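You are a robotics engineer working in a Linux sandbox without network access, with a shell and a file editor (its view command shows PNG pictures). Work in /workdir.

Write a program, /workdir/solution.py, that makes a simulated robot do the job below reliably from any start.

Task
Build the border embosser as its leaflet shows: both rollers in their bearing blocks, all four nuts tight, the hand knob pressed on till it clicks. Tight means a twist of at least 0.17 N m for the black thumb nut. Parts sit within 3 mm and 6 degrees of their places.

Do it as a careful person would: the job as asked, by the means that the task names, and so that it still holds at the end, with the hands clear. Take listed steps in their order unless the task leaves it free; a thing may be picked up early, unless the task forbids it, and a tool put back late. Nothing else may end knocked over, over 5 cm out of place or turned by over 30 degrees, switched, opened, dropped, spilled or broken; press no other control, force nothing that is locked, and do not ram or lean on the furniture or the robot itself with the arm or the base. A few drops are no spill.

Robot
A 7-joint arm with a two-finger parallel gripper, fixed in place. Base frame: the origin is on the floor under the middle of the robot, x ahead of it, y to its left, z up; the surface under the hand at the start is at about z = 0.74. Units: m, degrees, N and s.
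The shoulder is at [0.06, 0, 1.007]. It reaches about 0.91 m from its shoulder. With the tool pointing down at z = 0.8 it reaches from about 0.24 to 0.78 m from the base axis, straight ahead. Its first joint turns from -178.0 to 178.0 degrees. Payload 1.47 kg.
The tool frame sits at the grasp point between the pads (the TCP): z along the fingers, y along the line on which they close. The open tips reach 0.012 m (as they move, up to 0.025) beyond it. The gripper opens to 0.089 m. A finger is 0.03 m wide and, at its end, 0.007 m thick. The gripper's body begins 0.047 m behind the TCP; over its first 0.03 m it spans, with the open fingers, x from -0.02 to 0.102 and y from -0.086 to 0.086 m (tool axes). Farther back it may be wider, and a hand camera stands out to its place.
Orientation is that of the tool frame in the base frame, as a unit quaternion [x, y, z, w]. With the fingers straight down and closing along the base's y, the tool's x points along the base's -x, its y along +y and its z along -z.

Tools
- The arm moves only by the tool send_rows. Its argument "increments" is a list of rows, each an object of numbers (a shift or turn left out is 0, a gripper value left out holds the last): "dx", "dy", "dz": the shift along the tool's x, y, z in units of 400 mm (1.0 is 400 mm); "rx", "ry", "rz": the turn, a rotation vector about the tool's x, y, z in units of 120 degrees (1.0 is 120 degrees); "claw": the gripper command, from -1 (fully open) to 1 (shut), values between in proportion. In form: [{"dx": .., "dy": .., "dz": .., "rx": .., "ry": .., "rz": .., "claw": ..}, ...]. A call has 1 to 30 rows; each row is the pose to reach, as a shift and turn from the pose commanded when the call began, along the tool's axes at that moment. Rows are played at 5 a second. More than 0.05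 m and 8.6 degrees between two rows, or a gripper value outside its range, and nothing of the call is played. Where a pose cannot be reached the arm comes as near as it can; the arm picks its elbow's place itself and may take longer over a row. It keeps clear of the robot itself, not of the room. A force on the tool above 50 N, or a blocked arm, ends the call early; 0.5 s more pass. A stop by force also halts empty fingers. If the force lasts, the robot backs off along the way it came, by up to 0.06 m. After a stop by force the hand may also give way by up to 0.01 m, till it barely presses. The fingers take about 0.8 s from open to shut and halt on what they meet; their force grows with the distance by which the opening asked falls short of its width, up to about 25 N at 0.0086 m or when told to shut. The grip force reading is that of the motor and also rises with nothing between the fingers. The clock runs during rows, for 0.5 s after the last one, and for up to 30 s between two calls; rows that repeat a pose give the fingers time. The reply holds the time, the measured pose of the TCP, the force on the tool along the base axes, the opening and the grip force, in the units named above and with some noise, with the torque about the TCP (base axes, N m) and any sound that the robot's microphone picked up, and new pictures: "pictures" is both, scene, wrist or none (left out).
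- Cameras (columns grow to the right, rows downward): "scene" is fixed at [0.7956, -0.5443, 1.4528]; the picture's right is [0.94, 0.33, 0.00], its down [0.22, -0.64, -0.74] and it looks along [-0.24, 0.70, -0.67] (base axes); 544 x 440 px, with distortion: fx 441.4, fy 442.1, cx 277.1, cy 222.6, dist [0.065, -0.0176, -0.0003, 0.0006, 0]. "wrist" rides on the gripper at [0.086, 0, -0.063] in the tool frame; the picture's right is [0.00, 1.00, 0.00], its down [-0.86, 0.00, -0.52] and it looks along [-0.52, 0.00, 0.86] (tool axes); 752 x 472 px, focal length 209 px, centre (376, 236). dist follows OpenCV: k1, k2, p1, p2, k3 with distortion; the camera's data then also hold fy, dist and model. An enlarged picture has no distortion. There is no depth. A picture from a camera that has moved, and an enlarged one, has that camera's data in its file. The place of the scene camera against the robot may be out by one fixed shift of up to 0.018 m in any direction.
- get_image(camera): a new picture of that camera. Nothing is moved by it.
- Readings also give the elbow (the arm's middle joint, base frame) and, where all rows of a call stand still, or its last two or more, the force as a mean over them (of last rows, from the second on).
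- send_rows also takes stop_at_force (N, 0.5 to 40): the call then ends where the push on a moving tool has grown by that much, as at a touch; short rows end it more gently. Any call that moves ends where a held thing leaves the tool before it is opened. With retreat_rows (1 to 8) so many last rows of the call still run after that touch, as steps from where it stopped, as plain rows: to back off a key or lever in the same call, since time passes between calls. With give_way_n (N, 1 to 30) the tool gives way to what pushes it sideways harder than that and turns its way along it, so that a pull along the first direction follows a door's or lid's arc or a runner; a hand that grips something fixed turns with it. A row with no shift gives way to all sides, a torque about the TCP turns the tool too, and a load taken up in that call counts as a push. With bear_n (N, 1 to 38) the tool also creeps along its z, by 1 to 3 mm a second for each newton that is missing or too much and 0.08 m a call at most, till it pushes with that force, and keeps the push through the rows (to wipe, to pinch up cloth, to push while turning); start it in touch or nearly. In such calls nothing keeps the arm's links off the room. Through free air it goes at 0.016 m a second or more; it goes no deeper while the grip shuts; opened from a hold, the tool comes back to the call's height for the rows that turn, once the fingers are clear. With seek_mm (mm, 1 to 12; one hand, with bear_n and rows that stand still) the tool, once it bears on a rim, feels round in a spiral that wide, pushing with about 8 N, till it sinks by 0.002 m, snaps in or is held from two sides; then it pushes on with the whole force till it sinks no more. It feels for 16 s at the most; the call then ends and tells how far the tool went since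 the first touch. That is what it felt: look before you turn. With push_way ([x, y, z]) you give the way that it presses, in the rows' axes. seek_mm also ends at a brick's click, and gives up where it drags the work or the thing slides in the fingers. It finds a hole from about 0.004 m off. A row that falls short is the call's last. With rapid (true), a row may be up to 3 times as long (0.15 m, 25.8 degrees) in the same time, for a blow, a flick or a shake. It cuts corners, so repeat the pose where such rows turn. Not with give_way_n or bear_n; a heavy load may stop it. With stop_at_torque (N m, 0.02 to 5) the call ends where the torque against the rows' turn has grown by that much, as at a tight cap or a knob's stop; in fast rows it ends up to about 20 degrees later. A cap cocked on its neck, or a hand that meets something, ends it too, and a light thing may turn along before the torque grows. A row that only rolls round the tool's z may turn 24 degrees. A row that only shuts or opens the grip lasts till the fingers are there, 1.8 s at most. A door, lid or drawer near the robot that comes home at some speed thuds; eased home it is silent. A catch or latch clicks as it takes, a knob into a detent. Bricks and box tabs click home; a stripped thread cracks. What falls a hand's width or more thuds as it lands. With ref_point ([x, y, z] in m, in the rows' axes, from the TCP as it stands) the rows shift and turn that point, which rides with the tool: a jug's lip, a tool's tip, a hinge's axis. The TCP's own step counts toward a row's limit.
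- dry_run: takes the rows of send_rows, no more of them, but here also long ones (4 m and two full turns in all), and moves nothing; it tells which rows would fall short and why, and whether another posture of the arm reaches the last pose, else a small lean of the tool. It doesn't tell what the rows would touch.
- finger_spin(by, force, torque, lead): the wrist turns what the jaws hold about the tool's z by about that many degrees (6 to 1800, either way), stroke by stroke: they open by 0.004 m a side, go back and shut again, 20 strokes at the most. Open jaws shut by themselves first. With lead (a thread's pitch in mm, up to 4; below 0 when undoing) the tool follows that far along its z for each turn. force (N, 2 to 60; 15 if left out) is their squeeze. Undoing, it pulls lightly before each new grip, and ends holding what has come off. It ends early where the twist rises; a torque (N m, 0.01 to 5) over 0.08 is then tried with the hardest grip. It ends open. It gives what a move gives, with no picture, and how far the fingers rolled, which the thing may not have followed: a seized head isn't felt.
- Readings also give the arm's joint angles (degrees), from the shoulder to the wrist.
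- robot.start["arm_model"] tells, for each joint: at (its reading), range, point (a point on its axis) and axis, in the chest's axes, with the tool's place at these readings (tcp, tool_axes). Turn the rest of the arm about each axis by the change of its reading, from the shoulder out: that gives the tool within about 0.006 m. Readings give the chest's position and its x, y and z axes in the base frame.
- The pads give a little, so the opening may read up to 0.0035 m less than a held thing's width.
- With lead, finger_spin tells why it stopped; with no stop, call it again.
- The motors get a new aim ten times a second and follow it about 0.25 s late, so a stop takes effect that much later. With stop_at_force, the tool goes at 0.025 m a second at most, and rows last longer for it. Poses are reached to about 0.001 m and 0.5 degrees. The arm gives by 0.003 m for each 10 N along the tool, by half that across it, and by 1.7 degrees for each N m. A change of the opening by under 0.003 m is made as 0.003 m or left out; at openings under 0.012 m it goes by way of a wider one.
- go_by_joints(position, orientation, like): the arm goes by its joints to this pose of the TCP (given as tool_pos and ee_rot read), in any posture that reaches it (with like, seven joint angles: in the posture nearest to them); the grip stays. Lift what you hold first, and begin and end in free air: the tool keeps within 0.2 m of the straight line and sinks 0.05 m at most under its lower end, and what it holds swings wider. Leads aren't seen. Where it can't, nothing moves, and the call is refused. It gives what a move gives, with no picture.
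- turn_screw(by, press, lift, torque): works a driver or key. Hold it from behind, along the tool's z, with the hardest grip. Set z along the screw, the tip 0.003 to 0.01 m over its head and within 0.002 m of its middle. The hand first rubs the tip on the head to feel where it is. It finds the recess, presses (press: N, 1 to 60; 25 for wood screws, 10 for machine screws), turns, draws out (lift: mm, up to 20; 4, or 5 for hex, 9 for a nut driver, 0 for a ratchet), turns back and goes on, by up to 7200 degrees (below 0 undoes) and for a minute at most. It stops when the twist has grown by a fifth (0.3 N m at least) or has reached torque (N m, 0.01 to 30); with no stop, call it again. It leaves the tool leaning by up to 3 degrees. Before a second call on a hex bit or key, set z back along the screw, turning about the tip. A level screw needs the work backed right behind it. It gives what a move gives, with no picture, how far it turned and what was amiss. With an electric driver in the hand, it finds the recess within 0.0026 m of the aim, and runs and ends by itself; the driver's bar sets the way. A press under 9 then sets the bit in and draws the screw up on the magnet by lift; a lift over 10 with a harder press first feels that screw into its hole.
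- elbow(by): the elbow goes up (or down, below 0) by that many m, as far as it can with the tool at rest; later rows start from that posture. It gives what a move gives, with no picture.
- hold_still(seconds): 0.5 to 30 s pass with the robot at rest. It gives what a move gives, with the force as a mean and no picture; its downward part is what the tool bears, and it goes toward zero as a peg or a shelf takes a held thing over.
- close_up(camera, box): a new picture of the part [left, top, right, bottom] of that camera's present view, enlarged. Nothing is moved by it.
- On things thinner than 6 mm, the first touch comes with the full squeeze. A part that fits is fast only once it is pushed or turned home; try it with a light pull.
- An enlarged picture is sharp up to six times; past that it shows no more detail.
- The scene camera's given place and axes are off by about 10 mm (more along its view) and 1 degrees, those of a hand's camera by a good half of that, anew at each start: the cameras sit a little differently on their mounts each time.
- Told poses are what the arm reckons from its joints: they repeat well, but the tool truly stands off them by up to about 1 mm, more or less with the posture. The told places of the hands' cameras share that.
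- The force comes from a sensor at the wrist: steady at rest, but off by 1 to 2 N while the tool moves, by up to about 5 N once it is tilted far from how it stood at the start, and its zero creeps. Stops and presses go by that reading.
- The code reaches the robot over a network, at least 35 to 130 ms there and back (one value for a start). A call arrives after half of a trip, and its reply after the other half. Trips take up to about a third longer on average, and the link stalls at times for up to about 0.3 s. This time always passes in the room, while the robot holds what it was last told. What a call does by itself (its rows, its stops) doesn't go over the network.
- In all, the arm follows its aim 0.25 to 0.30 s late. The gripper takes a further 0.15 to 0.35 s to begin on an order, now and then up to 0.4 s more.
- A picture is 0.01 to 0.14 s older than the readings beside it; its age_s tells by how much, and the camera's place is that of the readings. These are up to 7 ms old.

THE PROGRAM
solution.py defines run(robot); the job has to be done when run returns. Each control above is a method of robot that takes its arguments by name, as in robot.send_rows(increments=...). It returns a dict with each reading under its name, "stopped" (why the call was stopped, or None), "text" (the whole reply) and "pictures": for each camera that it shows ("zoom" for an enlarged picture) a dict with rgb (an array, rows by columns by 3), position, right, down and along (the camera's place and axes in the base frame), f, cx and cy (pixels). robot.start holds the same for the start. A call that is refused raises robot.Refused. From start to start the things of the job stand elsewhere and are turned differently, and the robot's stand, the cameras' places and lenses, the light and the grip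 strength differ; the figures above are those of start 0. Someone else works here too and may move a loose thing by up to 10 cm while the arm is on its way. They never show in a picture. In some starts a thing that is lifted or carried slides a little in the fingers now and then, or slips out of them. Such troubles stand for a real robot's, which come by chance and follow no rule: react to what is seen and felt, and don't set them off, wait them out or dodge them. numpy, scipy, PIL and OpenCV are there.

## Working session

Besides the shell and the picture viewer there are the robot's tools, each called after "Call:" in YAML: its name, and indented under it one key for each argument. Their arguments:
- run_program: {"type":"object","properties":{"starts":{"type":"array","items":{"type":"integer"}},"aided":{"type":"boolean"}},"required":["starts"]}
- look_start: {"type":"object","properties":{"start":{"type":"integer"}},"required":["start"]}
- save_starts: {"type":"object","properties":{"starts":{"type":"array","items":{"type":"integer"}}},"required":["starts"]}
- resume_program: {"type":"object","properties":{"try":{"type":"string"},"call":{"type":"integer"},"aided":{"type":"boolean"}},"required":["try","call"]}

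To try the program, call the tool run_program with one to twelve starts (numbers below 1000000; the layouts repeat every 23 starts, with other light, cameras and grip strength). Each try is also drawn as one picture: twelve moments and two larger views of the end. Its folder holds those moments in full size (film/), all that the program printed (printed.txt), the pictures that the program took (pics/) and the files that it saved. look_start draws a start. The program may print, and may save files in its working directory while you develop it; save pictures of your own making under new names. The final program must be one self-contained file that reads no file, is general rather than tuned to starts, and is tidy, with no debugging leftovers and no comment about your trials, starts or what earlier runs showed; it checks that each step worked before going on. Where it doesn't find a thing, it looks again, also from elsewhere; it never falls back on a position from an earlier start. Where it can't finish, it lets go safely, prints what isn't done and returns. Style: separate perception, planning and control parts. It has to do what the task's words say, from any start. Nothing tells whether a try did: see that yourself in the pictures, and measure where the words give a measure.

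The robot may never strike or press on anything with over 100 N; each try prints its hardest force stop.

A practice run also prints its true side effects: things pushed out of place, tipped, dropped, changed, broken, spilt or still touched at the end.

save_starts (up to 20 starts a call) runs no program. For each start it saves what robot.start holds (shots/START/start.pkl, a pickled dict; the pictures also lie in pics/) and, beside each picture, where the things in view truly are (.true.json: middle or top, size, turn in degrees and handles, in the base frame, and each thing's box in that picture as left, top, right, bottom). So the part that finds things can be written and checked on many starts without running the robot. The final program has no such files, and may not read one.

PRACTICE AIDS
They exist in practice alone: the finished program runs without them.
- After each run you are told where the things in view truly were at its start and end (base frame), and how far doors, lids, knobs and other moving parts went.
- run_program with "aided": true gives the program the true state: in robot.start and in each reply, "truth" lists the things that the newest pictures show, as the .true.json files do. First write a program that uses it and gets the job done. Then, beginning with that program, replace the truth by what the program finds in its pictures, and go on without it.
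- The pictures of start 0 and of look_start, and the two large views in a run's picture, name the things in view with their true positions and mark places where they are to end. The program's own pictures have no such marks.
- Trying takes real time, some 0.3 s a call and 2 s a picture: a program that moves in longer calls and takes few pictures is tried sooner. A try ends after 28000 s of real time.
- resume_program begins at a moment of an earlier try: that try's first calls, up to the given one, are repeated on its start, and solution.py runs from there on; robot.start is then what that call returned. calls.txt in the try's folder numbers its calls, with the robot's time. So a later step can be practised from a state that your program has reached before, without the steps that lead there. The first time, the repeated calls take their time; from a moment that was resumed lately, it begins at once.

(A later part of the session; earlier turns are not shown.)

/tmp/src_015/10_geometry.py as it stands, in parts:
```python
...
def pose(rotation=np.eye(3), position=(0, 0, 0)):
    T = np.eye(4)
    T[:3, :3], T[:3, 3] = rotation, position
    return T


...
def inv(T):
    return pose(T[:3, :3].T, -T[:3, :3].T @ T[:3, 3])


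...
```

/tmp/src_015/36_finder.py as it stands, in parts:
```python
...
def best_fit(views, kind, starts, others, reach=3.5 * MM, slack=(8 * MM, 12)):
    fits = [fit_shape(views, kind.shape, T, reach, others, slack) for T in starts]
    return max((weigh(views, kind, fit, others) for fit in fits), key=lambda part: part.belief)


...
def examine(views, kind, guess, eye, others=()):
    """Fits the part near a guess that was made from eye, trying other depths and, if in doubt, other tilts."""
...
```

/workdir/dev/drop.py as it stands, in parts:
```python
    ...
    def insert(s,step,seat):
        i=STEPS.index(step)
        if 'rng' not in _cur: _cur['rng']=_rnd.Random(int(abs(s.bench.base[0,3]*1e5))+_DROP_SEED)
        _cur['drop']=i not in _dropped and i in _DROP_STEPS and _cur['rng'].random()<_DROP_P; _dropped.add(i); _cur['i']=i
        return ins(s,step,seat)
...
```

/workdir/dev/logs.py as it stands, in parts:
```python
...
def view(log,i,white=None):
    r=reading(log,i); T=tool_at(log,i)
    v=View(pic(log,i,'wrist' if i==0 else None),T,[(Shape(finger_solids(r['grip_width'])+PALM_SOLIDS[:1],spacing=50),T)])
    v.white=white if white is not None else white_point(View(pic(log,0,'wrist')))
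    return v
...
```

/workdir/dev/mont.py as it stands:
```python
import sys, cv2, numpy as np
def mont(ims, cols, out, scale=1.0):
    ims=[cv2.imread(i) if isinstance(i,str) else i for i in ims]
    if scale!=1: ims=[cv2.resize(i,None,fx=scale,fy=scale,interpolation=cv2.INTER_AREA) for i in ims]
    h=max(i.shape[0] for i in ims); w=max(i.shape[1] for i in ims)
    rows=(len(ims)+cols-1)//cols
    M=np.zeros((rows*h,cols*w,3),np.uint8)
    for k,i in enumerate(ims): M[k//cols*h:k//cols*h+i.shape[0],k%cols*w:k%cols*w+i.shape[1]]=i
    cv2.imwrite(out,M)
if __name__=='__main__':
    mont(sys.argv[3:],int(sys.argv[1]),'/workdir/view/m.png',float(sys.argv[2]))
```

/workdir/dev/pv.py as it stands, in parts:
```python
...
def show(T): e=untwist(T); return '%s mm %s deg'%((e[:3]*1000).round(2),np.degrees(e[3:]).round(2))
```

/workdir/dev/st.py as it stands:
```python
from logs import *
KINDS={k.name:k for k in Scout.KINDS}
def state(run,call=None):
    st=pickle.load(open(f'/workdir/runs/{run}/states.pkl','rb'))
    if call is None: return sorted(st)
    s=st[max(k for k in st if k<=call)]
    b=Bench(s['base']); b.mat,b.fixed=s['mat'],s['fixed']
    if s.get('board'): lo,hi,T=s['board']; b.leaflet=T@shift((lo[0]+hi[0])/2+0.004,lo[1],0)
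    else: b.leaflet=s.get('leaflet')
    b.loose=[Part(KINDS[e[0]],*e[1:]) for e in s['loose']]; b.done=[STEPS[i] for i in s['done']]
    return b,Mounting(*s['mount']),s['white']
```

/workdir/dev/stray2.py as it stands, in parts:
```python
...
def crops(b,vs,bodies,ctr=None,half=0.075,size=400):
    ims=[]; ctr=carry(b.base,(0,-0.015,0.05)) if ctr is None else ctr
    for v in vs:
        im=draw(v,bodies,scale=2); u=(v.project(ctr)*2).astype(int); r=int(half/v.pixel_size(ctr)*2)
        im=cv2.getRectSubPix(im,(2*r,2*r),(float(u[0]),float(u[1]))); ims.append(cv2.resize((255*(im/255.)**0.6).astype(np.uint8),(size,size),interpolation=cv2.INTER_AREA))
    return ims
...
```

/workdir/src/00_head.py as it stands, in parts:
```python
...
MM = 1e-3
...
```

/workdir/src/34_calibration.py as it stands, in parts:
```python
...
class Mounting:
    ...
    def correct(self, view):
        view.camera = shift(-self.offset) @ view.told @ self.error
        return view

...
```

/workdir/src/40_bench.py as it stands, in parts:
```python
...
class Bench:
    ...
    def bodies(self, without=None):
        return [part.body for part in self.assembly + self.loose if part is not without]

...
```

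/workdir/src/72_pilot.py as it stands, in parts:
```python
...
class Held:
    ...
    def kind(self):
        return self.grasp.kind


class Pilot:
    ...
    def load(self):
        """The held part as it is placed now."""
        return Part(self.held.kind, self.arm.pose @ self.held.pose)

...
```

Call:
run_program:
  starts: [13,14,15,16,18,20]
  aided: true

```text
start 13: the program ran to its end; ended at 2003 s after 1010 calls; force stops 0; side effects: none; picture: runs/029_start13/film.png
truly, at the start (base frame, m): black bearing block middle [0.246, 0.599, 0.748], turned -62.0 degrees; black bearing block middle [0.194, 0.504, 0.758], turned 122.0 degrees; white bearing block middle [0.385, 0.527, 0.761], turned -45.0 degrees; white bearing block middle [0.308, 0.449, 0.761], turned -45.0 degrees; blue bearing block middle [0.464, 0.496, 0.754], turned -9.0 degrees; blue bearing block middle [0.361, 0.396, 0.754], turned -45.0 degrees; black rubber roller middle [0.767, 0.159, 0.761], turned -135.0 degrees; gold pattern roller middle [0.724, 0.104, 0.761], turned -135.0 degrees; silver feed plate middle [0.384, 0.218, 0.761], turned 135.0 degrees; cream bridge middle [0.233, 0.375, 0.762], turned -45.0 degrees; red spacer middle [0.622, 0.124, 0.753], turned -41.0 degrees; red spacer middle [0.735, 0.04, 0.753], turned 29.0 degrees; red spacer middle [0.66, 0.076, 0.753], turned -165.0 degrees; red spacer middle [0.715, -0.09, 0.747], turned 41.0 degrees; black thumb nut middle [0.544, 0.057, 0.753], turned -45.0 degrees; black thumb nut middle [0.655, 0.004, 0.753], turned 123.0 degrees
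truly, at the end (base frame, m): black bearing block middle [0.593, 0.268, 0.772], turned 135.0 degrees; white bearing block middle [0.508, 0.353, 0.799], turned -45.0 degrees; white bearing block middle [0.593, 0.268, 0.799], turned -45.0 degrees; blue bearing block middle [0.593, 0.268, 0.823], turned -45.0 degrees; blue bearing block middle [0.508, 0.353, 0.823], turned -45.0 degrees; black rubber roller middle [0.55, 0.31, 0.783], turned 45.0 degrees; gold pattern roller middle [0.556, 0.305, 0.814], turned 45.0 degrees; silver feed plate middle [0.519, 0.28, 0.801], turned 135.0 degrees; cream bridge middle [0.233, 0.375, 0.762], turned -45.0 degrees; red spacer middle [0.622, 0.124, 0.753], turned -41.0 degrees; red spacer middle [0.499, 0.322, 0.805], turned 18.0 degrees; red spacer middle [0.613, 0.287, 0.838], turned -144.0 degrees; red spacer middle [0.488, 0.332, 0.838], turned 93.0 degrees; black thumb nut middle [0.544, 0.057, 0.753], turned -45.0 degrees; black thumb nut middle [0.655, 0.004, 0.753], turned 123.0 degrees; black thumb nut middle [0.569, -0.037, 0.753], turned -102.0 degrees
Setback: the black bearing block is not where it was.
DROP step 2 call 135 [ 36.   6. 134.]
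Setback: the rubber roller slipped out of the fingers.
DROP step 6 call 244 [  9.  -0. 139.]
Setback: the gold roller slipped out of the fingers.
DROP step 9 call 306 [-48. -28. 125.]
Setback: the spacer slipped out of the fingers.
Setback: the spacer could not be taken as it lay.
Setback: the spacer could not be taken as it lay.
Setback: the spacer could not be taken as it lay.
Setback: the spacer could not be taken as it lay.
Setback: no good hold on the spacer.
Setback: the spacer could not be taken as it lay.
Setback: the spacer could not be taken as it lay.
Setback: the spacer could not be taken as it lay.
Setback: the spacer could not be taken as it lay.
Setback: the spacer could not be taken as it lay.
Setback: the spacer could not be taken as it lay.
Setback: the spacer could not be taken as it lay.
Not finished, because the spacer could not be taken as it lay. Still to be mounted: spacer, spacer, bridge, thumb nut, thumb nut, thumb nut, thumb nut, hand knob.

start 14: the program ran to its end; ended at 2128 s after 791 calls; force stops 0; side effects: none; picture: runs/029_start14/film.png
truly, at the start (base frame, m): black bearing block middle [0.155, 0.539, 0.752], turned 129.0 degrees; black bearing block middle [0.353, 0.6, 0.758], turned -60.0 degrees; white bearing block middle [0.385, 0.527, 0.761], turned -45.0 degrees; white bearing block middle [0.303, 0.483, 0.761], turned -157.0 degrees; blue bearing block middle [0.431, 0.462, 0.754], turned 140.0 degrees; blue bearing block middle [0.361, 0.396, 0.754], turned -45.0 degrees; black rubber roller middle [0.767, 0.159, 0.761], turned -135.0 degrees; gold pattern roller middle [0.724, 0.104, 0.761], turned -135.0 degrees; silver feed plate middle [0.343, 0.252, 0.761], turned 38.0 degrees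; cream bridge middle [0.233, 0.375, 0.762], turned -45.0 degrees; red spacer middle [0.622, 0.115, 0.753], turned 173.0 degrees; red spacer middle [0.578, -0.017, 0.753], turned -158.0 degrees; red spacer middle [0.656, 0.089, 0.753], turned 116.0 degrees; red spacer middle [0.7, -0.132, 0.747], turned -81.0 degrees; black thumb nut middle [0.723, -0.023, 0.753], turned 79.0 degrees; black thumb nut middle [0.589, 0.037, 0.753], turned 46.0 degrees
truly, at the end (base frame, m): black bearing block middle [0.593, 0.267, 0.772], turned 135.0 degrees; black bearing block middle [0.508, 0.352, 0.772], turned -45.0 degrees; white bearing block middle [0.508, 0.352, 0.799], turned -45.0 degrees; white bearing block middle [0.593, 0.267, 0.799], turned 135.0 degrees; blue bearing block middle [0.593, 0.266, 0.823], turned 135.0 degrees; blue bearing block middle [0.508, 0.352, 0.823], turned -45.0 degrees; black rubber roller middle [0.549, 0.311, 0.783], turned -135.0 degrees; gold pattern roller middle [0.557, 0.303, 0.814], turned -135.0 degrees; silver feed plate middle [0.519, 0.279, 0.801], turned -45.0 degrees; cream bridge middle [0.551, 0.309, 0.853], turned 135.0 degrees; red spacer middle [0.528, 0.371, 0.838], turned -148.0 degrees; red spacer middle [0.573, 0.247, 0.838], turned -130.0 degrees; red spacer middle [0.612, 0.286, 0.838], turned 141.0 degrees; red spacer middle [0.488, 0.332, 0.838], turned -22.0 degrees; black thumb nut middle [0.528, 0.372, 0.859], turned -171.0 degrees; black thumb nut middle [0.613, 0.286, 0.859], turned 41.0 degrees
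DROP step 2 call 76 [  8.   2. 131.]
Setback: the rubber roller slipped out of the fingers.
DROP step 4 call 145 [-124.   11.  136.]
Setback: the white bearing block slipped out of the fingers.
DROP step 6 call 212 [ 76.  -9. 128.]
Setback: the gold roller slipped out of the fingers.
DROP step 7 call 259 [-128.   13.  121.]
Setback: the blue bearing block slipped out of the fingers.
DROP step 13 call 420 [ -4.  -2. 129.]
Setback: the bridge slipped out of the fingers.
DROP step 14 call 453 [-48. -33. 119.]
Setback: the thumb nut slipped out of the fingers.
Setback: the thumb nut could not be taken as it lay.
Setback: the thumb nut is not where it was.
Setback: the thumb nut is not where it was.
The embosser is built: four nuts are tight and the knob has clicked.

start 15: the program ran to its end; ended at 2250 s after 899 calls; force stops 0; side effects: none; picture: runs/029_start15/film.png
truly, at the start (base frame, m): black bearing block middle [0.289, 0.566, 0.758], turned 153.0 degrees; black bearing block middle [0.131, 0.544, 0.756], turned 18.0 degrees; white bearing block middle [0.315, 0.527, 0.761], turned -45.0 degrees; white bearing block middle [0.237, 0.449, 0.761], turned -45.0 degrees; blue bearing block middle [0.346, 0.491, 0.754], turned 140.0 degrees; blue bearing block middle [0.394, 0.214, 0.754], turned -152.0 degrees; black rubber roller middle [0.697, 0.159, 0.761], turned -135.0 degrees; gold pattern roller middle [0.653, 0.104, 0.761], turned -135.0 degrees; silver feed plate middle [0.265, 0.262, 0.758], turned -123.0 degrees; cream bridge middle [0.163, 0.375, 0.762], turned -45.0 degrees; red spacer middle [0.457, 0.03, 0.753], turned -161.0 degrees; red spacer middle [0.648, 0.054, 0.753], turned 166.0 degrees; red spacer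 middle [0.561, 0.069, 0.753], turned -69.0 degrees; red spacer middle [0.692, -0.103, 0.747], turned 174.0 degrees; black thumb nut middle [0.655, -0.066, 0.753], turned 96.0 degrees; black thumb nut middle [0.55, -0.003, 0.753], turned -14.0 degrees
truly, at the end (base frame, m): black bearing block middle [0.437, 0.352, 0.772], turned 135.0 degrees; black bearing block middle [0.522, 0.267, 0.772], turned -46.0 degrees; white bearing block middle [0.437, 0.352, 0.799], turned -45.0 degrees; white bearing block middle [0.521, 0.267, 0.799], turned -45.0 degrees; blue bearing block middle [0.437, 0.352, 0.823], turned 135.0 degrees; blue bearing block middle [0.522, 0.267, 0.823], turned 136.0 degrees; black rubber roller middle [0.479, 0.309, 0.783], turned 45.0 degrees; gold pattern roller middle [0.484, 0.304, 0.814], turned 45.0 degrees; silver feed plate middle [0.449, 0.279, 0.801], turned -45.0 degrees; cream bridge middle [0.479, 0.308, 0.853], turned 135.0 degrees; red spacer middle [0.418, 0.331, 0.838], turned 174.0 degrees; red spacer middle [0.457, 0.371, 0.838], turned 170.0 degrees; red spacer middle [0.541, 0.287, 0.838], turned -49.0 degrees; red spacer middle [0.502, 0.247, 0.838], turned -174.0 degrees; black thumb nut middle [0.542, 0.287, 0.859], turned 112.0 degrees; black thumb nut middle [0.451, 0.284, 0.806], turned 176.0 degrees
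Setback: the black bearing block slipped out of the fingers.
Setback: the white bearing block slipped out of the fingers.
DROP step 8 call 237 [ 49. -26. 132.]
Setback: the blue bearing block slipped out of the fingers.
DROP step 9 call 359 [-21. -58. 129.]
Setback: the spacer slipped out of the fingers.
Setback: the spacer could not be taken as it lay.
Setback: the spacer could not be taken as it lay.
DROP step 12 call 490 [125. -48. 130.]
Setback: the spacer slipped out of the fingers.
DROP step 14 call 558 [  2. -51. 126.]
Setback: the thumb nut slipped out of the fingers.
DROP step 15 call 620 [ 64.  25. 125.]
Setback: the thumb nut slipped out of the fingers.
Setback: the thumb nut could not be taken as it lay.
Setback: no good hold on the thumb nut.
DROP step 17 call 756 [  6. -31. 120.]
Setback: the thumb nut slipped out of the fingers.
Setback: the thumb nut could not be taken as it lay.
Setback: the thumb nut is not where it was.
Setback: the thumb nut could not be taken as it lay.
Setback: the thumb nut could not be taken as it lay.
Setback: the thumb nut could not be taken as it lay.
Not finished, because the thumb nut could not be taken as it lay. Still to be mounted: thumb nut, hand knob.

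start 16: the program ran to its end; ended at 3858 s after 1474 calls; force stops 0; side effects: none; picture: runs/029_start16/film.png
truly, at the start (base frame, m): black bearing block middle [0.262, 0.52, 0.758], turned -150.0 degrees; black bearing block middle [0.149, 0.511, 0.755], turned 46.0 degrees; white bearing block middle [0.35, 0.491, 0.761], turned -45.0 degrees; white bearing block middle [0.272, 0.414, 0.761], turned -45.0 degrees; blue bearing block middle [0.535, 0.37, 0.754], turned -140.0 degrees; blue bearing block middle [0.416, 0.182, 0.754], turned 154.0 degrees; black rubber roller middle [0.732, 0.124, 0.761], turned -135.0 degrees; gold pattern roller middle [0.688, 0.068, 0.761], turned -136.0 degrees; silver feed plate middle [0.3, 0.231, 0.758], turned -120.0 degrees; cream bridge middle [0.168, 0.305, 0.757], turned -36.0 degrees; red spacer middle [0.599, 0.088, 0.753], turned -111.0 degrees; red spacer middle [0.6, -0.017, 0.753], turned 151.0 degrees; red spacer middle [0.622, 0.016, 0.753], turned 67.0 degrees; red spacer middle [0.54, 0.028, 0.753], turned 56.0 degrees; black thumb nut middle [0.72, -0.156, 0.747], turned -169.0 degrees; black thumb nut middle [0.701, -0.014, 0.753], turned 29.0 degrees
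truly, at the end (base frame, m): black bearing block middle [0.557, 0.231, 0.772], turned 134.0 degrees; black bearing block middle [0.473, 0.317, 0.772], turned -45.0 degrees; white bearing block middle [0.473, 0.317, 0.799], turned -45.0 degrees; white bearing block middle [0.558, 0.231, 0.799], turned -46.0 degrees; blue bearing block middle [0.558, 0.231, 0.823], turned 134.0 degrees; blue bearing block middle [0.473, 0.317, 0.823], turned -45.0 degrees; black rubber roller middle [0.515, 0.273, 0.783], turned 45.0 degrees; gold pattern roller middle [0.522, 0.268, 0.814], turned 45.0 degrees; silver feed plate middle [0.484, 0.243, 0.801], turned -45.0 degrees; cream bridge middle [0.516, 0.274, 0.853], turned 135.0 degrees; red spacer middle [0.453, 0.297, 0.838], turned -91.0 degrees; red spacer middle [0.578, 0.251, 0.838], turned -173.0 degrees; red spacer middle [0.538, 0.212, 0.838], turned -25.0 degrees; red spacer middle [0.493, 0.337, 0.838], turned -55.0 degrees; black thumb nut middle [0.577, 0.251, 0.859], turned -159.0 degrees; black thumb nut middle [0.537, 0.212, 0.859], turned -2.0 degrees
Setback: the black bearing block slipped out of the fingers.
DROP step 2 call 95 [  2.  -0. 131.]
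Setback: the rubber roller slipped out of the fingers.
DROP step 7 call 190 [-43. -42. 125.]
Setback: the blue bearing block slipped out of the fingers.
DROP step 10 call 300 [ 62.  26. 121.]
Setback: the spacer slipped out of the fingers.
DROP step 11 call 347 [-46.  23. 130.]
Setback: the spacer slipped out of the fingers.
Setback: the spacer could not be taken as it lay.
Setback: the spacer could not be taken as it lay.
Setback: the spacer could not be taken as it lay.
Setback: the spacer could not be taken as it lay.
DROP step 14 call 590 [-43. -30. 123.]
Setback: the thumb nut slipped out of the fingers.
Setback: the thumb nut could not be taken as it lay.
Setback: the thumb nut could not be taken as it lay.
Setback: the thumb nut could not be taken as it lay.
Setback: the thumb nut slipped out of the fingers.
DROP step 16 call 836 [-26.   7. 124.]
Setback: the thumb nut slipped out of the fingers.
Setback: the thumb nut is not where it was.
Setback: the thumb nut could not be taken as it lay.
Setback: the thumb nut could not be taken as it lay.
Setback: the thumb nut could not be taken as it lay.
Setback: the thumb nut could not be taken as it lay.
Setback: no single grasp takes the thumb nut to its seat.
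DROP step 18 call 1412 [ 90. -49. 137.]
Setback: the hand knob slipped out of the fingers.
Setback: no good hold on the hand knob.
The embosser is built: four nuts are tight and the knob has clicked.

start 18: the program ran to its end; ended at 2876 s after 1304 calls; force stops 0; side effects: em knob on the floor; picture: runs/029_start18/film.png
truly, at the start (base frame, m): black bearing block middle [0.241, 0.655, 0.758], turned -70.0 degrees; black bearing block middle [0.173, 0.705, 0.752], turned 67.0 degrees; white bearing block middle [0.35, 0.633, 0.761], turned -45.0 degrees; white bearing block middle [0.272, 0.555, 0.761], turned -45.0 degrees; blue bearing block middle [0.635, 0.441, 0.748], turned 47.0 degrees; blue bearing block middle [0.363, 0.408, 0.754], turned 48.0 degrees; black rubber roller middle [0.732, 0.265, 0.761], turned -135.0 degrees; gold pattern roller middle [0.688, 0.21, 0.761], turned -136.0 degrees; silver feed plate middle [0.307, 0.363, 0.76], turned 105.0 degrees; cream bridge middle [0.198, 0.481, 0.762], turned -45.0 degrees; red spacer middle [0.602, 0.269, 0.753], turned 100.0 degrees; red spacer middle [0.646, 0.176, 0.753], turned 87.0 degrees; red spacer middle [0.619, 0.151, 0.753], turned 100.0 degrees; red spacer middle [0.689, 0.059, 0.753], turned 130.0 degrees; black thumb nut middle [0.509, 0.163, 0.753], turned -45.0 degrees; black thumb nut middle [0.656, 0.126, 0.753], turned 21.0 degrees
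truly, at the end (base frame, m): black bearing block middle [0.558, 0.374, 0.772], turned -45.0 degrees; white bearing block middle [0.558, 0.373, 0.799], turned -45.0 degrees; white bearing block middle [0.473, 0.458, 0.799], turned -45.0 degrees; blue bearing block middle [0.558, 0.373, 0.823], turned -45.0 degrees; blue bearing block middle [0.473, 0.459, 0.823], turned -45.0 degrees; black rubber roller middle [0.515, 0.416, 0.783], turned -135.0 degrees; gold pattern roller middle [0.521, 0.41, 0.814], turned 45.0 degrees; silver feed plate middle [0.484, 0.386, 0.801], turned 135.0 degrees; cream bridge middle [0.516, 0.416, 0.853], turned 135.0 degrees; red spacer middle [0.578, 0.394, 0.838], turned 103.0 degrees; red spacer middle [0.538, 0.353, 0.838], turned 105.0 degrees; red spacer middle [0.493, 0.478, 0.838], turned -176.0 degrees; red spacer middle [0.453, 0.438, 0.838], turned -69.0 degrees; black thumb nut middle [0.577, 0.393, 0.859], turned -59.0 degrees; black thumb nut middle [0.453, 0.438, 0.859], turned -26.0 degrees; black thumb nut middle [0.538, 0.353, 0.859], turned -155.0 degrees
DROP step 2 call 76 [ 27.   5. 135.]
Setback: the rubber roller slipped out of the fingers.
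DROP step 5 call 162 [ 36.   2. 139.]
Setback: the white bearing block slipped out of the fingers.
DROP step 9 call 282 [-27. -36. 120.]
Setback: the spacer slipped out of the fingers.
DROP step 11 call 349 [  2.  -1. 128.]
Setback: the spacer slipped out of the fingers.
DROP step 14 call 440 [-30. -35. 122.]
Setback: the thumb nut slipped out of the fingers.
DROP step 16 call 541 [  2.   4. 129.]
Setback: the thumb nut slipped out of the fingers.
DROP step 17 call 607 [113. -71. 123.]
Setback: the thumb nut slipped out of the fingers.
DROP step 18 call 687 [ 95. -26. 140.]
Setback: the hand knob slipped out of the fingers.
Setback: no hand knob is to be seen.
Setback: no hand knob is to be seen.
Setback: no hand knob is to be seen.
Setback: no hand knob is to be seen.
Setback: no hand knob is to be seen.
Setback: no hand knob is to be seen.
Setback: no hand knob is to be seen.
Not finished, because no hand knob is to be seen. Still to be mounted: hand knob.

start 20: the program ran to its end; ended at 462 s after 157 calls; force stops 0; side effects: none; picture: runs/029_start20/film.png
truly, at the start (base frame, m): black bearing block middle [0.368, 0.588, 0.758], turned -5.0 degrees; black bearing block middle [0.229, 0.554, 0.752], turned -162.0 degrees; white bearing block middle [0.429, 0.532, 0.761], turned -90.0 degrees; white bearing block middle [0.378, 0.449, 0.761], turned -45.0 degrees; blue bearing block middle [0.491, 0.465, 0.754], turned -176.0 degrees; blue bearing block middle [0.458, 0.304, 0.754], turned -147.0 degrees; black rubber roller middle [0.838, 0.159, 0.761], turned -135.0 degrees; gold pattern roller middle [0.794, 0.104, 0.761], turned -136.0 degrees; silver feed plate middle [0.449, 0.237, 0.761], turned -45.0 degrees; cream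 bridge middle [0.299, 0.34, 0.76], turned 158.0 degrees; red spacer middle [0.817, 0.021, 0.753], turned -82.0 degrees; red spacer middle [0.684, -0.036, 0.753], turned -78.0 degrees; red spacer middle [0.691, 0.073, 0.753], turned 46.0 degrees; red spacer middle [0.857, -0.087, 0.747], turned 1.0 degrees; black thumb nut middle [0.595, 0.031, 0.753], turned -30.0 degrees; black thumb nut middle [0.751, 0.071, 0.753], turned -57.0 degrees
truly, at the end (base frame, m): black bearing block middle [0.579, 0.352, 0.772], turned -44.0 degrees; black bearing block middle [0.316, 0.492, 0.754], turned -141.0 degrees; white bearing block middle [0.429, 0.532, 0.761], turned -90.0 degrees; white bearing block middle [0.378, 0.449, 0.761], turned -45.0 degrees; blue bearing block middle [0.491, 0.465, 0.754], turned -176.0 degrees; blue bearing block middle [0.458, 0.304, 0.754], turned -147.0 degrees; black rubber roller middle [0.838, 0.159, 0.761], turned -135.0 degrees; gold pattern roller middle [0.794, 0.104, 0.761], turned -136.0 degrees; silver feed plate middle [0.449, 0.237, 0.761], turned -45.0 degrees; cream bridge middle [0.298, 0.339, 0.76], turned 158.0 degrees; red spacer middle [0.817, 0.021, 0.753], turned -82.0 degrees; red spacer middle [0.684, -0.036, 0.753], turned -78.0 degrees; red spacer middle [0.691, 0.073, 0.753], turned 46.0 degrees; red spacer middle [0.857, -0.087, 0.747], turned 1.0 degrees; black thumb nut middle [0.595, 0.031, 0.753], turned -30.0 degrees; black thumb nut middle [0.751, 0.071, 0.753], turned -57.0 degrees
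Setback: the black bearing block slipped out of the fingers.
Setback: the black bearing block slipped out of the fingers.
Setback: no single grasp takes the black bearing block to its seat.
Setback: no single grasp takes the black bearing block to its seat.
Setback: no good hold on the black bearing block.
Setback: no single grasp takes the black bearing block to its seat.
Setback: no good hold on the black bearing block.
Setback: no single grasp takes the black bearing block to its seat.
Setback: no good hold on the black bearing block.
Not finished, because no good hold on the black bearing block. Still to be mounted: black bearing block, rubber roller, feed plate, white bearing block, white bearing block, gold roller, blue bearing block, blue bearing block, spacer, spacer, spacer, spacer, bridge, thumb nut, thumb nut, thumb nut, thumb nut, hand knob.
```

```bash
cd /workdir && cut -c1-200 runs/029_start20/trace.txt
```

```text
  25     58       stop: stopped in row 12: the force on the tool changed by as much as was asked; the commanded pose now lies on the r | heard None F [-0.2  0.1  0.5] w 0.0
  27     60       stop: stopped in row 6: the force on the tool changed by as much as was asked; the commanded pose now lies on the ro | heard None F [0.1 0.  0. ] w 0.0
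  27     60 post top 0.8639413601349979 [0.1 0.  0. ] mount [-1.4 -4.1 -4.9] [ 0.   0.2 -0.1]
  27     60    stock: turned gold roller 0.62 -> 0.72 3
  27     60    stock: turned hand knob 0.74 -> 0.79 4
  27     60    stock: turned hand knob 0.74 -> 0.79 4
  27     60    stock: turned hand knob 0.74 -> 0.79 4
  27     60    stock: turned hand knob 0.74 -> 0.79 4
  27     60 survey [-1.4 -4.2 -4.8] [ 0.   0.2 -0.1] [0.6212 0.3087 0.7599] [('space', 0.71), ('thumb', 0.7), ('space', 0.61)] 19
  27     60 STEP 0 black bearing block rss 284
  27     60    take [-376.   18.   -3.] cost 15 lean 0/0 roll -23/-11 [ 0.  0. 37.]
  29     94    look_again ('0.89', '[ 0.1 -0.1  1.4] [-0. -0.  0.]')
  33    100       stop: stopped in row 5: the held thing left the tool; the commanded pose is now the measured one | heard None F [ 0.   0.6 -0.3] w 0.0
  34    102 !! take Setback the black bearing block slipped out of the fingers
  34    102 STEP 0 black bearing block rss 284
  38    106    stock: turned black bearing block 0.80 -> 0.86 2
  38    106    stock: turned black bearing block 0.80 -> 0.86 2
  38    106    stock: turned black bearing block 0.77 -> 0.80 2
  38    106    stock: turned black bearing block 0.77 -> 0.80 2
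  38    106    stock [('black', 0.86, [-450.0, -105.0, -7.0], 0), ('black', 0.8, [-377.0, 19.0, -1.0], 0)]
  38    106    take [-377.   19.   -1.] cost 15 lean 0/0 roll -24/-11 [ 0.  0. 37.]
  40    112    look_again ('0.90', '[-0.4 -0.3  0.1] [ 0.  -0.  -0.1]')
  44    119    held w 16.0 [ 0.3  0.2 -0.4]
  47    122       base [-0.6  0.1  0.2] [ 0.1  0.1 -0.1] 0.81 z 760.1
  47    122    in hand [-0.2 -0.2  0.4] [-0.6  0.1  0.1] [-0.2  0.1  0.4] 0.90
  54    133    inserted [-0.1  0.2 21.7] [0.2 0.1 0.1] [ 0.7  0.1 -0.2] [ 31.   39.4   3.8  85.9  -2.1  54.8 -10. ]
  59    138       base [0.2 0.2 0.3] [ 0.  0. -0.] 0.80 z 760.4
  59    138    seat ('0.85', '[ 0.3 -0.2 -0.8] [-0.1 -0.5  1.2]')
  59    138 STEP 1 black bearing block rss 284
  59    138    take [-449. -106.   -9.] cost 16 lean 0/0 roll -35/-21 [ 0.  0. 37.]
  61    142    look_again ('0.94', '[ 0.3 -0.   0.1] [ 0.  -0.  -0.1]')
  65    149    held w 16.0 [ 0.   0.3 -0.4]
  66    153       stop: stopped in row 16: the held thing left the tool; the commanded pose is now the measured one | heard thud F [-0.1  0.2 -0.1] w 0.0
  67    154 !! travel Setback the black bearing block slipped out of the fingers
  67    154 STEP 1 black bearing block rss 284
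  71    158       base [ 0.1 -0.2 -0.5] [-0.2 -0.   0.1] 0.82 z 759.9
  71    158    seat None
  83    177    !! strays []
  83    177    stock [('black', 0.86, [-127.0, -37.0, -2.0], 180), ('black', 0.65, [-270.0, -73.0, 5.0], 0)]
  83    177    take [-127.  -37.   -2.] cost 89 lean 30/60 roll -103/33 [-4.  0. -1.]
  85    212    look_again ('0.90', '[ 0.5 -0.  -0.9] [-0.  -0.  -0.1]')
  89    219    held w 78.1 [ 0.1 -0.4 -0.4]
  89    219    lay_down [-348.  -99.   -6.]
  93    230 !! carry_out Setback no single grasp takes the black bearing block to its seat
  93    230 STEP 1 black bearing block rss 563
  97    236       base [ 0.2 -0.  -0.2] [ 0.  0. -0.] 0.82 z 759.7
  97    236    seat None
  97    236    take [-345.  -87.   -6.] cost 32 lean 0/0 roll -57/3 [21.  0. 12.]
  99    271    look_again ('0.86', '[-0.2 -1.3  1.2] [-0.3  0.   0. ]')
 103    278    held w 24.1 [ 0.8  1.  -0.3]
 103    278    lay_down [-357.  -90.   -6.]
 106    284       stop: stopped in row 6: the force on the tool changed by as much as was asked; the commanded pose now lies on the ro | heard None F [0.6 0.4 0.6] w 0.0241
 109    288 !! carry_out Setback no single grasp takes the black bearing block to its seat
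 109    288 STEP 1 black bearing block rss 563
 113    295       base [-0.2  0.1 -0.1] [ 0. -0. -0.] 0.83 z 759.7
 113    295    seat None
 113    295    take [-345.  -87.   -6.] cost 110 lean 50/40 roll -88/-56 [-17.   0.  21.]
 115    308    look_again ('0.82', '[ 0.6 -1.3 -1.7] [ 0.1 -7.8  0.4]')
 115    308 !! take Setback no good hold on the black bearing block
 115    308 STEP 1 black bearing block rss 563
 119    316       base [ 0.1 -0.2  0.2] [0. 0. 0.] 0.82 z 759.8
 119    316    seat None
 119    316    take [-347.  -86.   -8.] cost 38 lean 8/0 roll 2/3 [24.  0. 12.]
 121    350    look_again ('0.83', '[ 0.4 -0.4  2.1] [-0.1  7.8 -0.4]')
 125    357    held w 24.1 [ 0.4  0.9 -0.5]
 125    357    lay_down [-357.  -90.   -6.]
 129    363 !! carry_out Setback no single grasp takes the black bearing block to its seat
 129    363 STEP 1 black bearing block rss 563
 133    369       base [-0.1  0.  -0. ] [-0.  0. -0.] 0.82 z 759.8
 133    369    seat None
 133    369    take [-345.  -87.   -7.] cost 110 lean 50/40 roll -88/-56 [-17.   0.  21.]
 135    383    look_again ('0.80', '[ 0.7  0.2 -1.7] [-0.1 -7.5  1. ]')
 135    383 !! take Setback no good hold on the black bearing block
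 135    383 STEP 1 black bearing block rss 563
 139    391       base [ 0.2 -0.  -0.1] [ 0. -0. -0.] 0.83 z 759.7
 139    391    seat None
 139    391    take [-347.  -88.   -7.] cost 38 lean 8/0 roll 2/3 [24.  0. 12.]
 141    425    look_again ('0.83', '[0.3 0.2 1.8] [ 0.1  7.5 -1. ]')
 145    432    held w 24.1 [ 0.4  0.6 -0.6]
 145    432    lay_down [-357.  -90.   -6.]
 147    435       stop: stopped in row 6: the force on the tool changed by as much as was asked; the commanded pose now lies on the ro | heard None F [0.4 0.8 0.6] w 0.0241
 150    439 !! carry_out Setback no single grasp takes the black bearing block to its seat
 150    439 STEP 1 black bearing block rss 563
 154    445       base [-0.3  0.1 -0.1] [-0.  0.  0.] 0.83 z 759.7
 154    445    seat None
 154    445    take [-345.  -87.   -6.] cost 110 lean 50/40 roll -88/-56 [-17.   0.  21.]
 156    458    look_again ('0.85', '[ 1.2 -0.  -1.5] [-0.  -7.2  0.3]')
 156    458 !! take Setback no good hold on the black bearing block
```

View /workdir/runs/029_start20/film.png

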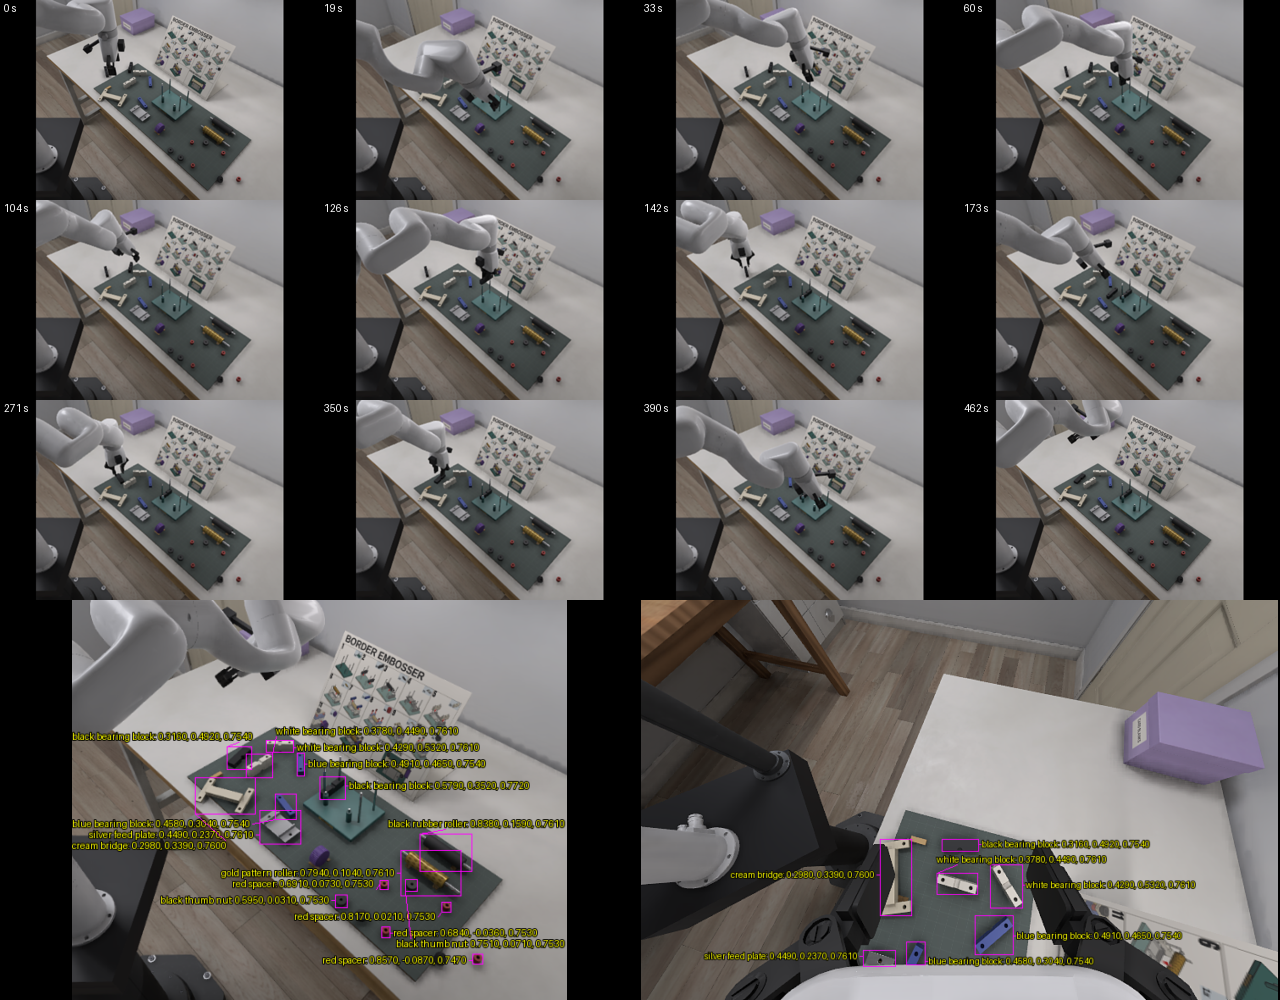

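```bash
cd /workdir && sed -n 1,241p src/20_parts.py | grep -n "" | sed -n 1,135p | cut -d: -f2- ; sed -n 60,156p src/30_edges.py
```

```text
# ======================================================================================
# The kit, in millimetres. The base's frame has its origin on the plate, amid the four
# posts, with x along the rollers towards the knob, y towards the back and z up.
# ======================================================================================
SIDES = (-1, 1)
POST_X, POST_Y, POST_TOP = 60.0, 28.0, 104.0
PIN_X, PIN_Y, PILLAR_TOP, PIN_TOP = 40.0, -43.0, 35.0, 44.8
POSTS = [(-POST_X, -POST_Y), (POST_X, POST_Y), (-POST_X, POST_Y), (POST_X, -POST_Y)]
PLATE_THICKNESS, MAT_THICKNESS, REST_HEIGHT = 14.0, 6.0, 8.0
BLOCK_WIDTH, BLACK_HEIGHT, WHITE_HEIGHT, BLUE_HEIGHT, SPACER_HEIGHT = 16.0, 24.0, 31.0, 16.0, 14.0
BRIDGE_FOOT, BRIDGE_HEIGHT, NUT_HEIGHT = 7.0, 16.0, 15.0
WHITE_LEVEL, BLUE_LEVEL, SPACER_LEVEL, BRIDGE_LEVEL, NUT_LEVEL = np.cumsum(
    [BLACK_HEIGHT, WHITE_HEIGHT, BLUE_HEIGHT, SPACER_HEIGHT, BRIDGE_FOOT])
AXLE_PLAY, END_PLAY, SHORT_SHAFT, LONG_SHAFT, KNOB_BORE, KNOB_LENGTH = 0.5, 4.4, 68.8, 85.8, 14.0, 21.0
THREAD_PITCH, THREAD_TRAVEL = 1.0, 5.8
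SEAT_TOLERANCE = 2.5 * MM


@dataclass(frozen=True, eq=False)
class Hold:
    """Where the pads can pinch a part: across which axis, how wide it is there, and around which point."""
    across: np.ndarray
    width: float
    point: np.ndarray
    cost: float = 0.0


def holds(across, width, points, cost=0.0):
    """Holds at the points, of which the first is the best balanced."""
    points = np.array(points, float)
    return [Hold(across, width * MM, p * MM, cost + 0.4 * np.linalg.norm(p - points[0])) for p in points]


@dataclass(eq=False)
class Kind:
    """A kind of part. rests are the directions in its frame that can point up, the usual ones first."""
    name: str
    paint: str
    shape: Shape
    holds: list
    rests: list
    half_turns: list = field(default_factory=list)   # axes of the half turns that leave it looking the same
    axis: np.ndarray = None                          # it is round about this axis
    usual_rests: int = 1
    look_alikes: list = field(default_factory=list)  # turns that change how it lies but hardly its outline

    def flips(self):
        return [np.eye(4)] + [turn(axis, 180, self.shape.centre) for axis in self.half_turns]

    def equivalents(self, step):
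        """All turns that leave the part looking the same; those about a round part's axis step degrees apart."""
        spins = [np.eye(4)] if self.axis is None else [turn(self.axis, a) for a in np.arange(0, 360, step)]
        return [flip @ spin for flip in self.flips() for spin in spins]

    def nearest(self, T, like):
        """The pose that puts the part where T does and is turned most nearly as like is."""
        options = [T @ flip for flip in self.flips()]
        if self.axis is not None:
            options = [pose((swing(like[:3, :3] @ self.axis, P[:3, :3] @ self.axis) @ like)[:3, :3], P[:3, 3])
                       for P in options]
        return min(options, key=lambda P: gap(P, like)[1])

    def apart(self, A, B):
        """By how much (distance of the middles, angle) two poses of the part differ."""
        A = self.nearest(A, B)
        return np.linalg.norm(self.middle(A) - self.middle(B)), gap(A, B)[1]

    def middle(self, T):
        return carry(T, self.shape.centre)

    def bottom(self, T):
        return carry(T, self.shape.corners)[:, 2].min()

    def levelled(self, T):
        """The pose set straight on the nearest rest, unless that would move the part by more than a fit can err."""
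        options = ((T @ E, up) for E in self.equivalents(2) for up in self.rests)
        P, up = max(options, key=lambda option: option[0][2, :3] @ option[1])
        level = swing(P[:3, :3] @ up, Z, self.middle(P)) @ P
        moved = np.abs(carry(level, self.shape.corners) - carry(P, self.shape.corners))[:, 2].max()
        return level if moved < 1.5 * MM else P

    def resting(self, up, yaw, place):
        """The pose with that direction up, the middle over the place and the underside at its height."""
        T = turn(Z, yaw) @ swing(up, Z) @ shift(-self.shape.centre)
        return shift(place[0], place[1], place[2] - self.bottom(T)) @ T

    def restings(self, up, place, step=30):
        """The different poses of that kind, about step degrees apart."""
        first = self.resting(up, 0, place)
        period = next(yaw for yaw in (step, 180, 360) if self.apart(first, self.resting(up, yaw, place))[1] < 1)
        return [self.resting(up, yaw, place) for yaw in np.arange(0, period, step)]


def base_kind():
    solids = [Box((-83.9, 83.9), (-82, 45), (-PLATE_THICKNESS - 0.3, 0))]
    for at in POSTS:
        solids += [Rod(2, (0, POST_TOP - 1.2), 5.85, at, False),
                   Rod(2, (POST_TOP - 3, POST_TOP + 0.1), 3.95, at, False)]
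    for at in [(s * PIN_X, PIN_Y) for s in SIDES]:
        solids += [Rod(2, (0, PILLAR_TOP - 0.3), 13.7, at), Rod(2, (0, PIN_TOP - 1.3), 5.7, at, False),
                   Rod(2, (0, PIN_TOP), 3.95, at, False)]
    return Kind('base', 'teal', Shape(solids, spacing=3), [], [Z])


def block_kind(name, paint, height, notch_heights):
    ends = (0.2, height - 0.2)
    notches = [Rod(0, (-7.87, 7.87), 10.7, (0, np.clip(z, *ends))) for z in notch_heights]
    lips = [n.side_line(np.array([s * n.radius, 0]), 2 * MM) for n in notches for s in SIDES]
    holes = [Rod(2, ends, 7.25, (0, s * POST_Y)) for s in SIDES]
    shape = Shape([Box((-7.87, 7.87), (-38.85, 38.85), ends)], holes + notches, lips)
    pinches = holds(X, BLOCK_WIDTH, [(0, y, height - 4) for y in (0, -14, 14, -28, 28)])
    pinches += holds(Y, 78, [(0, 0, height / 2), (0, 0, height - 6), (0, 0, 6)], cost=30)
    pinches += holds(Z, height, [(4, y, height / 2) for y in (0, -20, 20)], cost=30)
    if len(notch_heights) == 2:
        return Kind(name, paint, shape, pinches, [Z, X], [Z, X, Y])
    rolls = (90, 180, 270) if height == BLOCK_WIDTH else (180,)
    return Kind(name, paint, shape, pinches, [Z, X, -Z], [Z], look_alikes=[turn(Y, a, shape.centre) for a in rolls])


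def roller_kind(name, paint, body, far_end):
    shaft = [Rod(0, (1.1 - SHORT_SHAFT, far_end - 1.1), 9.87, painted=False),
             Rod(0, (-SHORT_SHAFT, far_end), 7.1, painted=False)]
    pinches = holds(Y, 30, [(x, 0, 0) for x in (0, -14, 14)])
    if far_end == SHORT_SHAFT:
        return Kind(name, paint, Shape(body + shaft), pinches, [Z], [Z], X)
    return Kind(name, paint, Shape(body + shaft), pinches, [Z], axis=X, look_alikes=[turn(Z, 180)])


def feed_plate_kind():
    ribs = [Box((s * 26.2, s * 29.7), (-24.65, 24.65), (1, 13.6)) for s in SIDES]
    shape = Shape([Box((-48.85, 48.85), (-24.65, 24.65), (0.2, 3.8))] + ribs,
                  [Rod(2, (0.2, 3.8), 7.4, (s * PIN_X, 0)) for s in SIDES])
    pinches = holds(X, 60, [(0, y, 11) for y in (0, -20.5, 20.5)])
    return Kind('feed plate', 'silver', shape, pinches, [Z], [Z])

    values = cv2.remap(image, flat[..., 0], flat[..., 1], cv2.INTER_LINEAR, borderMode=cv2.BORDER_REPLICATE)
    return values.reshape(pixels.shape[:-1] + image.shape[2:])


class EdgeMatches:
    """The visible edge points of a shape in one view, each with the picture's edges found across it."""
    STEP, KEPT, FAINT, INDEPENDENT = 0.5, 4, 0.022, 30

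    def __init__(self, view, shape, T, reach, others=()):
        self.view = view
        points, tangents = shape.contour(carry(inv(T), view.eye))
        world = carry(T, points)
        pixels = view.project(world)
        along = view.project(carry(T, points + 0.1 * MM * tangents)) - pixels
        keep = view.inside(pixels) & view.unscreened(world, others)
        keep &= np.linalg.norm(along, axis=1) * view.pixel_size(carry(T, shape.centre)) > 0.02 * MM
        self.share = keep.mean() if len(keep) else 0.0
        self.points, self.pixels, along = points[keep], pixels[keep], unit(along[keep])
        cells = np.floor(self.pixels * view.pixel_size(carry(T, shape.centre)) / (2 * MM))
        self.distinct = np.unique(cells, axis=0, return_index=True)[1]
        self.normals = np.c_[-along[:, 1], along[:, 0]]
        self.offsets = self.strengths = np.zeros((0, self.KEPT))
        if keep.any():
            self._search(along, reach)

    def _search(self, along, reach):
        steps = np.arange(-np.ceil(reach) - 2, np.ceil(reach) + 2.01, self.STEP)
        line = self.pixels[:, None] + steps[:, None] * self.normals[:, None]
        profile = sum(sample(self.view.tones, line + k * along[:, None]) for k in (-2, -1, 0, 1, 2)) / 5
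        slope = np.linalg.norm(profile[:, 2:] - profile[:, :-2], axis=2) / (2 * self.STEP * np.sqrt(3))
        before, at, after = slope[:, :-2], slope[:, 1:-1], slope[:, 2:]
        peaks = np.where((at >= before) & (at > after), at, 0)
        fine = steps[2:-2] + 0.5 * self.STEP * (before - after) / np.minimum(before - 2 * at + after, -1e-9)
        best = np.argsort(-peaks, axis=1)[:, :self.KEPT]
        peaks = np.take_along_axis(peaks, best, 1)
        self.offsets = np.where(peaks > 0, np.take_along_axis(fine, best, 1), 1e3)
        rank = np.sqrt(peaks / (peaks[:, :1] + 1e-9))
        self.strengths = rank * peaks ** 2 / (peaks ** 2 + self.FAINT ** 2)

    def _likelihoods(self, T, sigma):
        moved = ((self.view.project(carry(T, self.points)) - self.pixels) * self.normals).sum(1)
        misses = self.offsets - moved[:, None]
        return misses, self.strengths * np.exp(-0.5 * (misses / sigma) ** 2)

    def support(self, T, sigma):
        return self._likelihoods(T, sigma)[1].max(1)

    def linearise(self, T, sigma):
        """Residuals in pixels, their weights, and their slopes for a step of the shape and of the camera.

        Neighbouring points err alike, so all of them together count as no more than INDEPENDENT.
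        """
        misses, likely = self._likelihoods(T, sigma)
        total = likely.sum(1)
        residuals = (misses * likely).sum(1) / (total + 1e-9)
        to_camera = inv(self.view.camera) @ T
        local = carry(to_camera, self.points)
        pull = np.c_[self.normals, -(self.normals * local[:, :2]).sum(1) / local[:, 2]] * self.view.f / local[:, 2:]
        own = pull @ to_camera[:3, :3]
        weights = total / (total + 0.15) / sigma ** 2 * self.INDEPENDENT / max(len(total), self.INDEPENDENT)
        return residuals, weights, np.c_[own, np.cross(self.points, own)], -np.c_[pull, np.cross(local, pull)]


@dataclass
class Fit:
    pose: np.ndarray
    support: float      # the share of the visible edges that the pictures bear out
    evidence: float     # the length of the edges that are borne out, less that of those that are not
    share: float        # the share of the edges that are in view
    spread: np.ndarray  # covariance of the pose, in the shape's own axes


def fit_shape(views, shape, guess, reach, others=(), slack=(30 * MM, 30.0), anchor=None):
    """Moves the shape from the guess, by up to about reach, till its edges lie on those of the views.

    slack tells how far (shift, degrees; one value or three each) the pose may be from anchor (default: the guess).
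    """
    T, anchor = guess.copy(), guess if anchor is None else anchor
    firm = np.diag(1 / np.r_[np.broadcast_to(slack[0], 3), np.radians(np.broadcast_to(slack[1], 3))] ** 2)
    stages = max(2, int(np.ceil(np.log2(reach / (0.3 * MM)))) + 1)
    for stage in range(stages):
        blur = shape.rough if stage == stages - 1 else max(shape.rough, 0.5 * reach * 0.5 ** stage)
        sigmas = [max(0.9, blur / v.pixel_size(carry(T, shape.centre))) for v in views]
        matches = [EdgeMatches(v, shape, T, 2.5 * s + 1, others) for v, s in zip(views, sigmas)]
        for _ in range(5):
            normal, right = firm.copy(), -firm @ untwist(inv(anchor) @ T)
            for match, sigma in zip(matches, sigmas):
                residuals, weights, slopes, _ = match.linearise(T, sigma)
                weighted = slopes.T * weights
                normal += weighted @ slopes
                right += weighted @ residuals
            T = T @ twist(np.linalg.solve(normal, right))
    supports = [m.support(T, max(1.0, 2 * shape.rough / m.view.pixel_size(carry(T, shape.centre)))) for m in matches]
    evidence = sum((2.5 * support[m.distinct] - 1.5).sum() for m, support in zip(matches, supports))
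    support = np.concatenate(supports)
    return Fit(T, support.mean() if len(support) > 12 else 0.0, evidence, max(m.share for m in matches),
               np.linalg.inv(normal))
```

```bash
cd /workdir && cat > /tmp/c.py <<'E'
import sys; sys.path.insert(0,'/workdir/dev')
from stray2 import *
from mont import mont
run='029_start20'; log=load(run); ims=[]
for c in (115,135,156,121):
    b,m,w=state(run,c); v=m.correct(view(log,c,w)); part=next(p for p in b.loose if p.kind.name.startswith('black')); o=b.bodies(without=part)
    s=best_fit([v],part.kind,[part.pose],o,slack=(3*MM,6)); e=examine([v],part.kind,part.pose,v.eye,o)
    f=best_fit([v],part.kind,[part.pose],o,slack=((3*MM,3*MM,1.5*MM),(0.3,0.3,6)))
    print(c,part.middle,part.pose[2,:3]); 
    for n,q in (('fit',s),('exam',e),('flat',f)): print('  ',n,'%.2f'%q.belief,q.middle,show(inv(part.pose)@q.pose))
    ims+=crops(b,[v],[],part.middle,.06)+crops(b,[v],[part.body],part.middle,.06)+crops(b,[v],[s.body],part.middle,.06)+crops(b,[v],[f.body],part.middle,.06)
mont(ims[:4]+ims[12:],4,'/workdir/view/a.png',1)
E
python3 /tmp/c.py
```

```text
115 [0.3149 0.4934 0.7526] [ 0.9908 -0.0071 -0.1354]
   fit 0.81 [0.3149 0.4934 0.7527] [ 0.21 -0.01  0.01] mm [-0.01 -0.16  0.17] deg
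   exam 0.79 [0.3149 0.4934 0.7527] [ 0.24 -0.02 -0.02] mm [ 0.   -0.38  0.16] deg
   flat 0.83 [0.3149 0.4934 0.7525] [-0.01 -0.   -0.  ] mm [-0.01  0.    0.1 ] deg
135 [0.314  0.4922 0.7528] [ 0.9912 -0.018  -0.1314]
   fit 0.75 [0.3139 0.4922 0.7529] [ 0.27  0.02 -0.1 ] mm [-0.06 -1.06  0.03] deg
   exam 0.76 [0.3139 0.4922 0.7528] [ 0.23  0.03 -0.11] mm [-0.05 -1.06 -0.03] deg
   flat 0.80 [0.314  0.4922 0.7529] [0.04 0.   0.  ] mm [-0.   -0.01 -0.01] deg
156 [0.3158 0.4913 0.7536] [1. 0. 0.]
   fit 0.85 [0.3144 0.4922 0.7533] [ 1.19 -0.03 -1.47] mm [-0.   -7.25  0.27] deg
   exam 0.84 [0.3144 0.4922 0.7533] [ 1.22 -0.03 -1.46] mm [-0.01 -7.29  0.31] deg
   flat 0.80 [0.3156 0.4916 0.7543] [ 0.61 -0.13 -0.23] mm [ 0.07  0.34 -0.1 ] deg
121 [0.3149 0.4934 0.7526] [ 0.9908 -0.0071 -0.1354]
   fit 0.83 [0.317  0.4926 0.7543] [ 0.54 -0.37  2.07] mm [-0.06  7.15 -0.35] deg
   exam 0.83 [0.317  0.4926 0.7543] [ 0.43 -0.38  2.09] mm [-0.06  7.78 -0.4 ] deg
   flat 0.62 [0.3163 0.4929 0.7551] [ 2.74 -0.3   1.11] mm [-0.05  0.09 -0.63] deg
```

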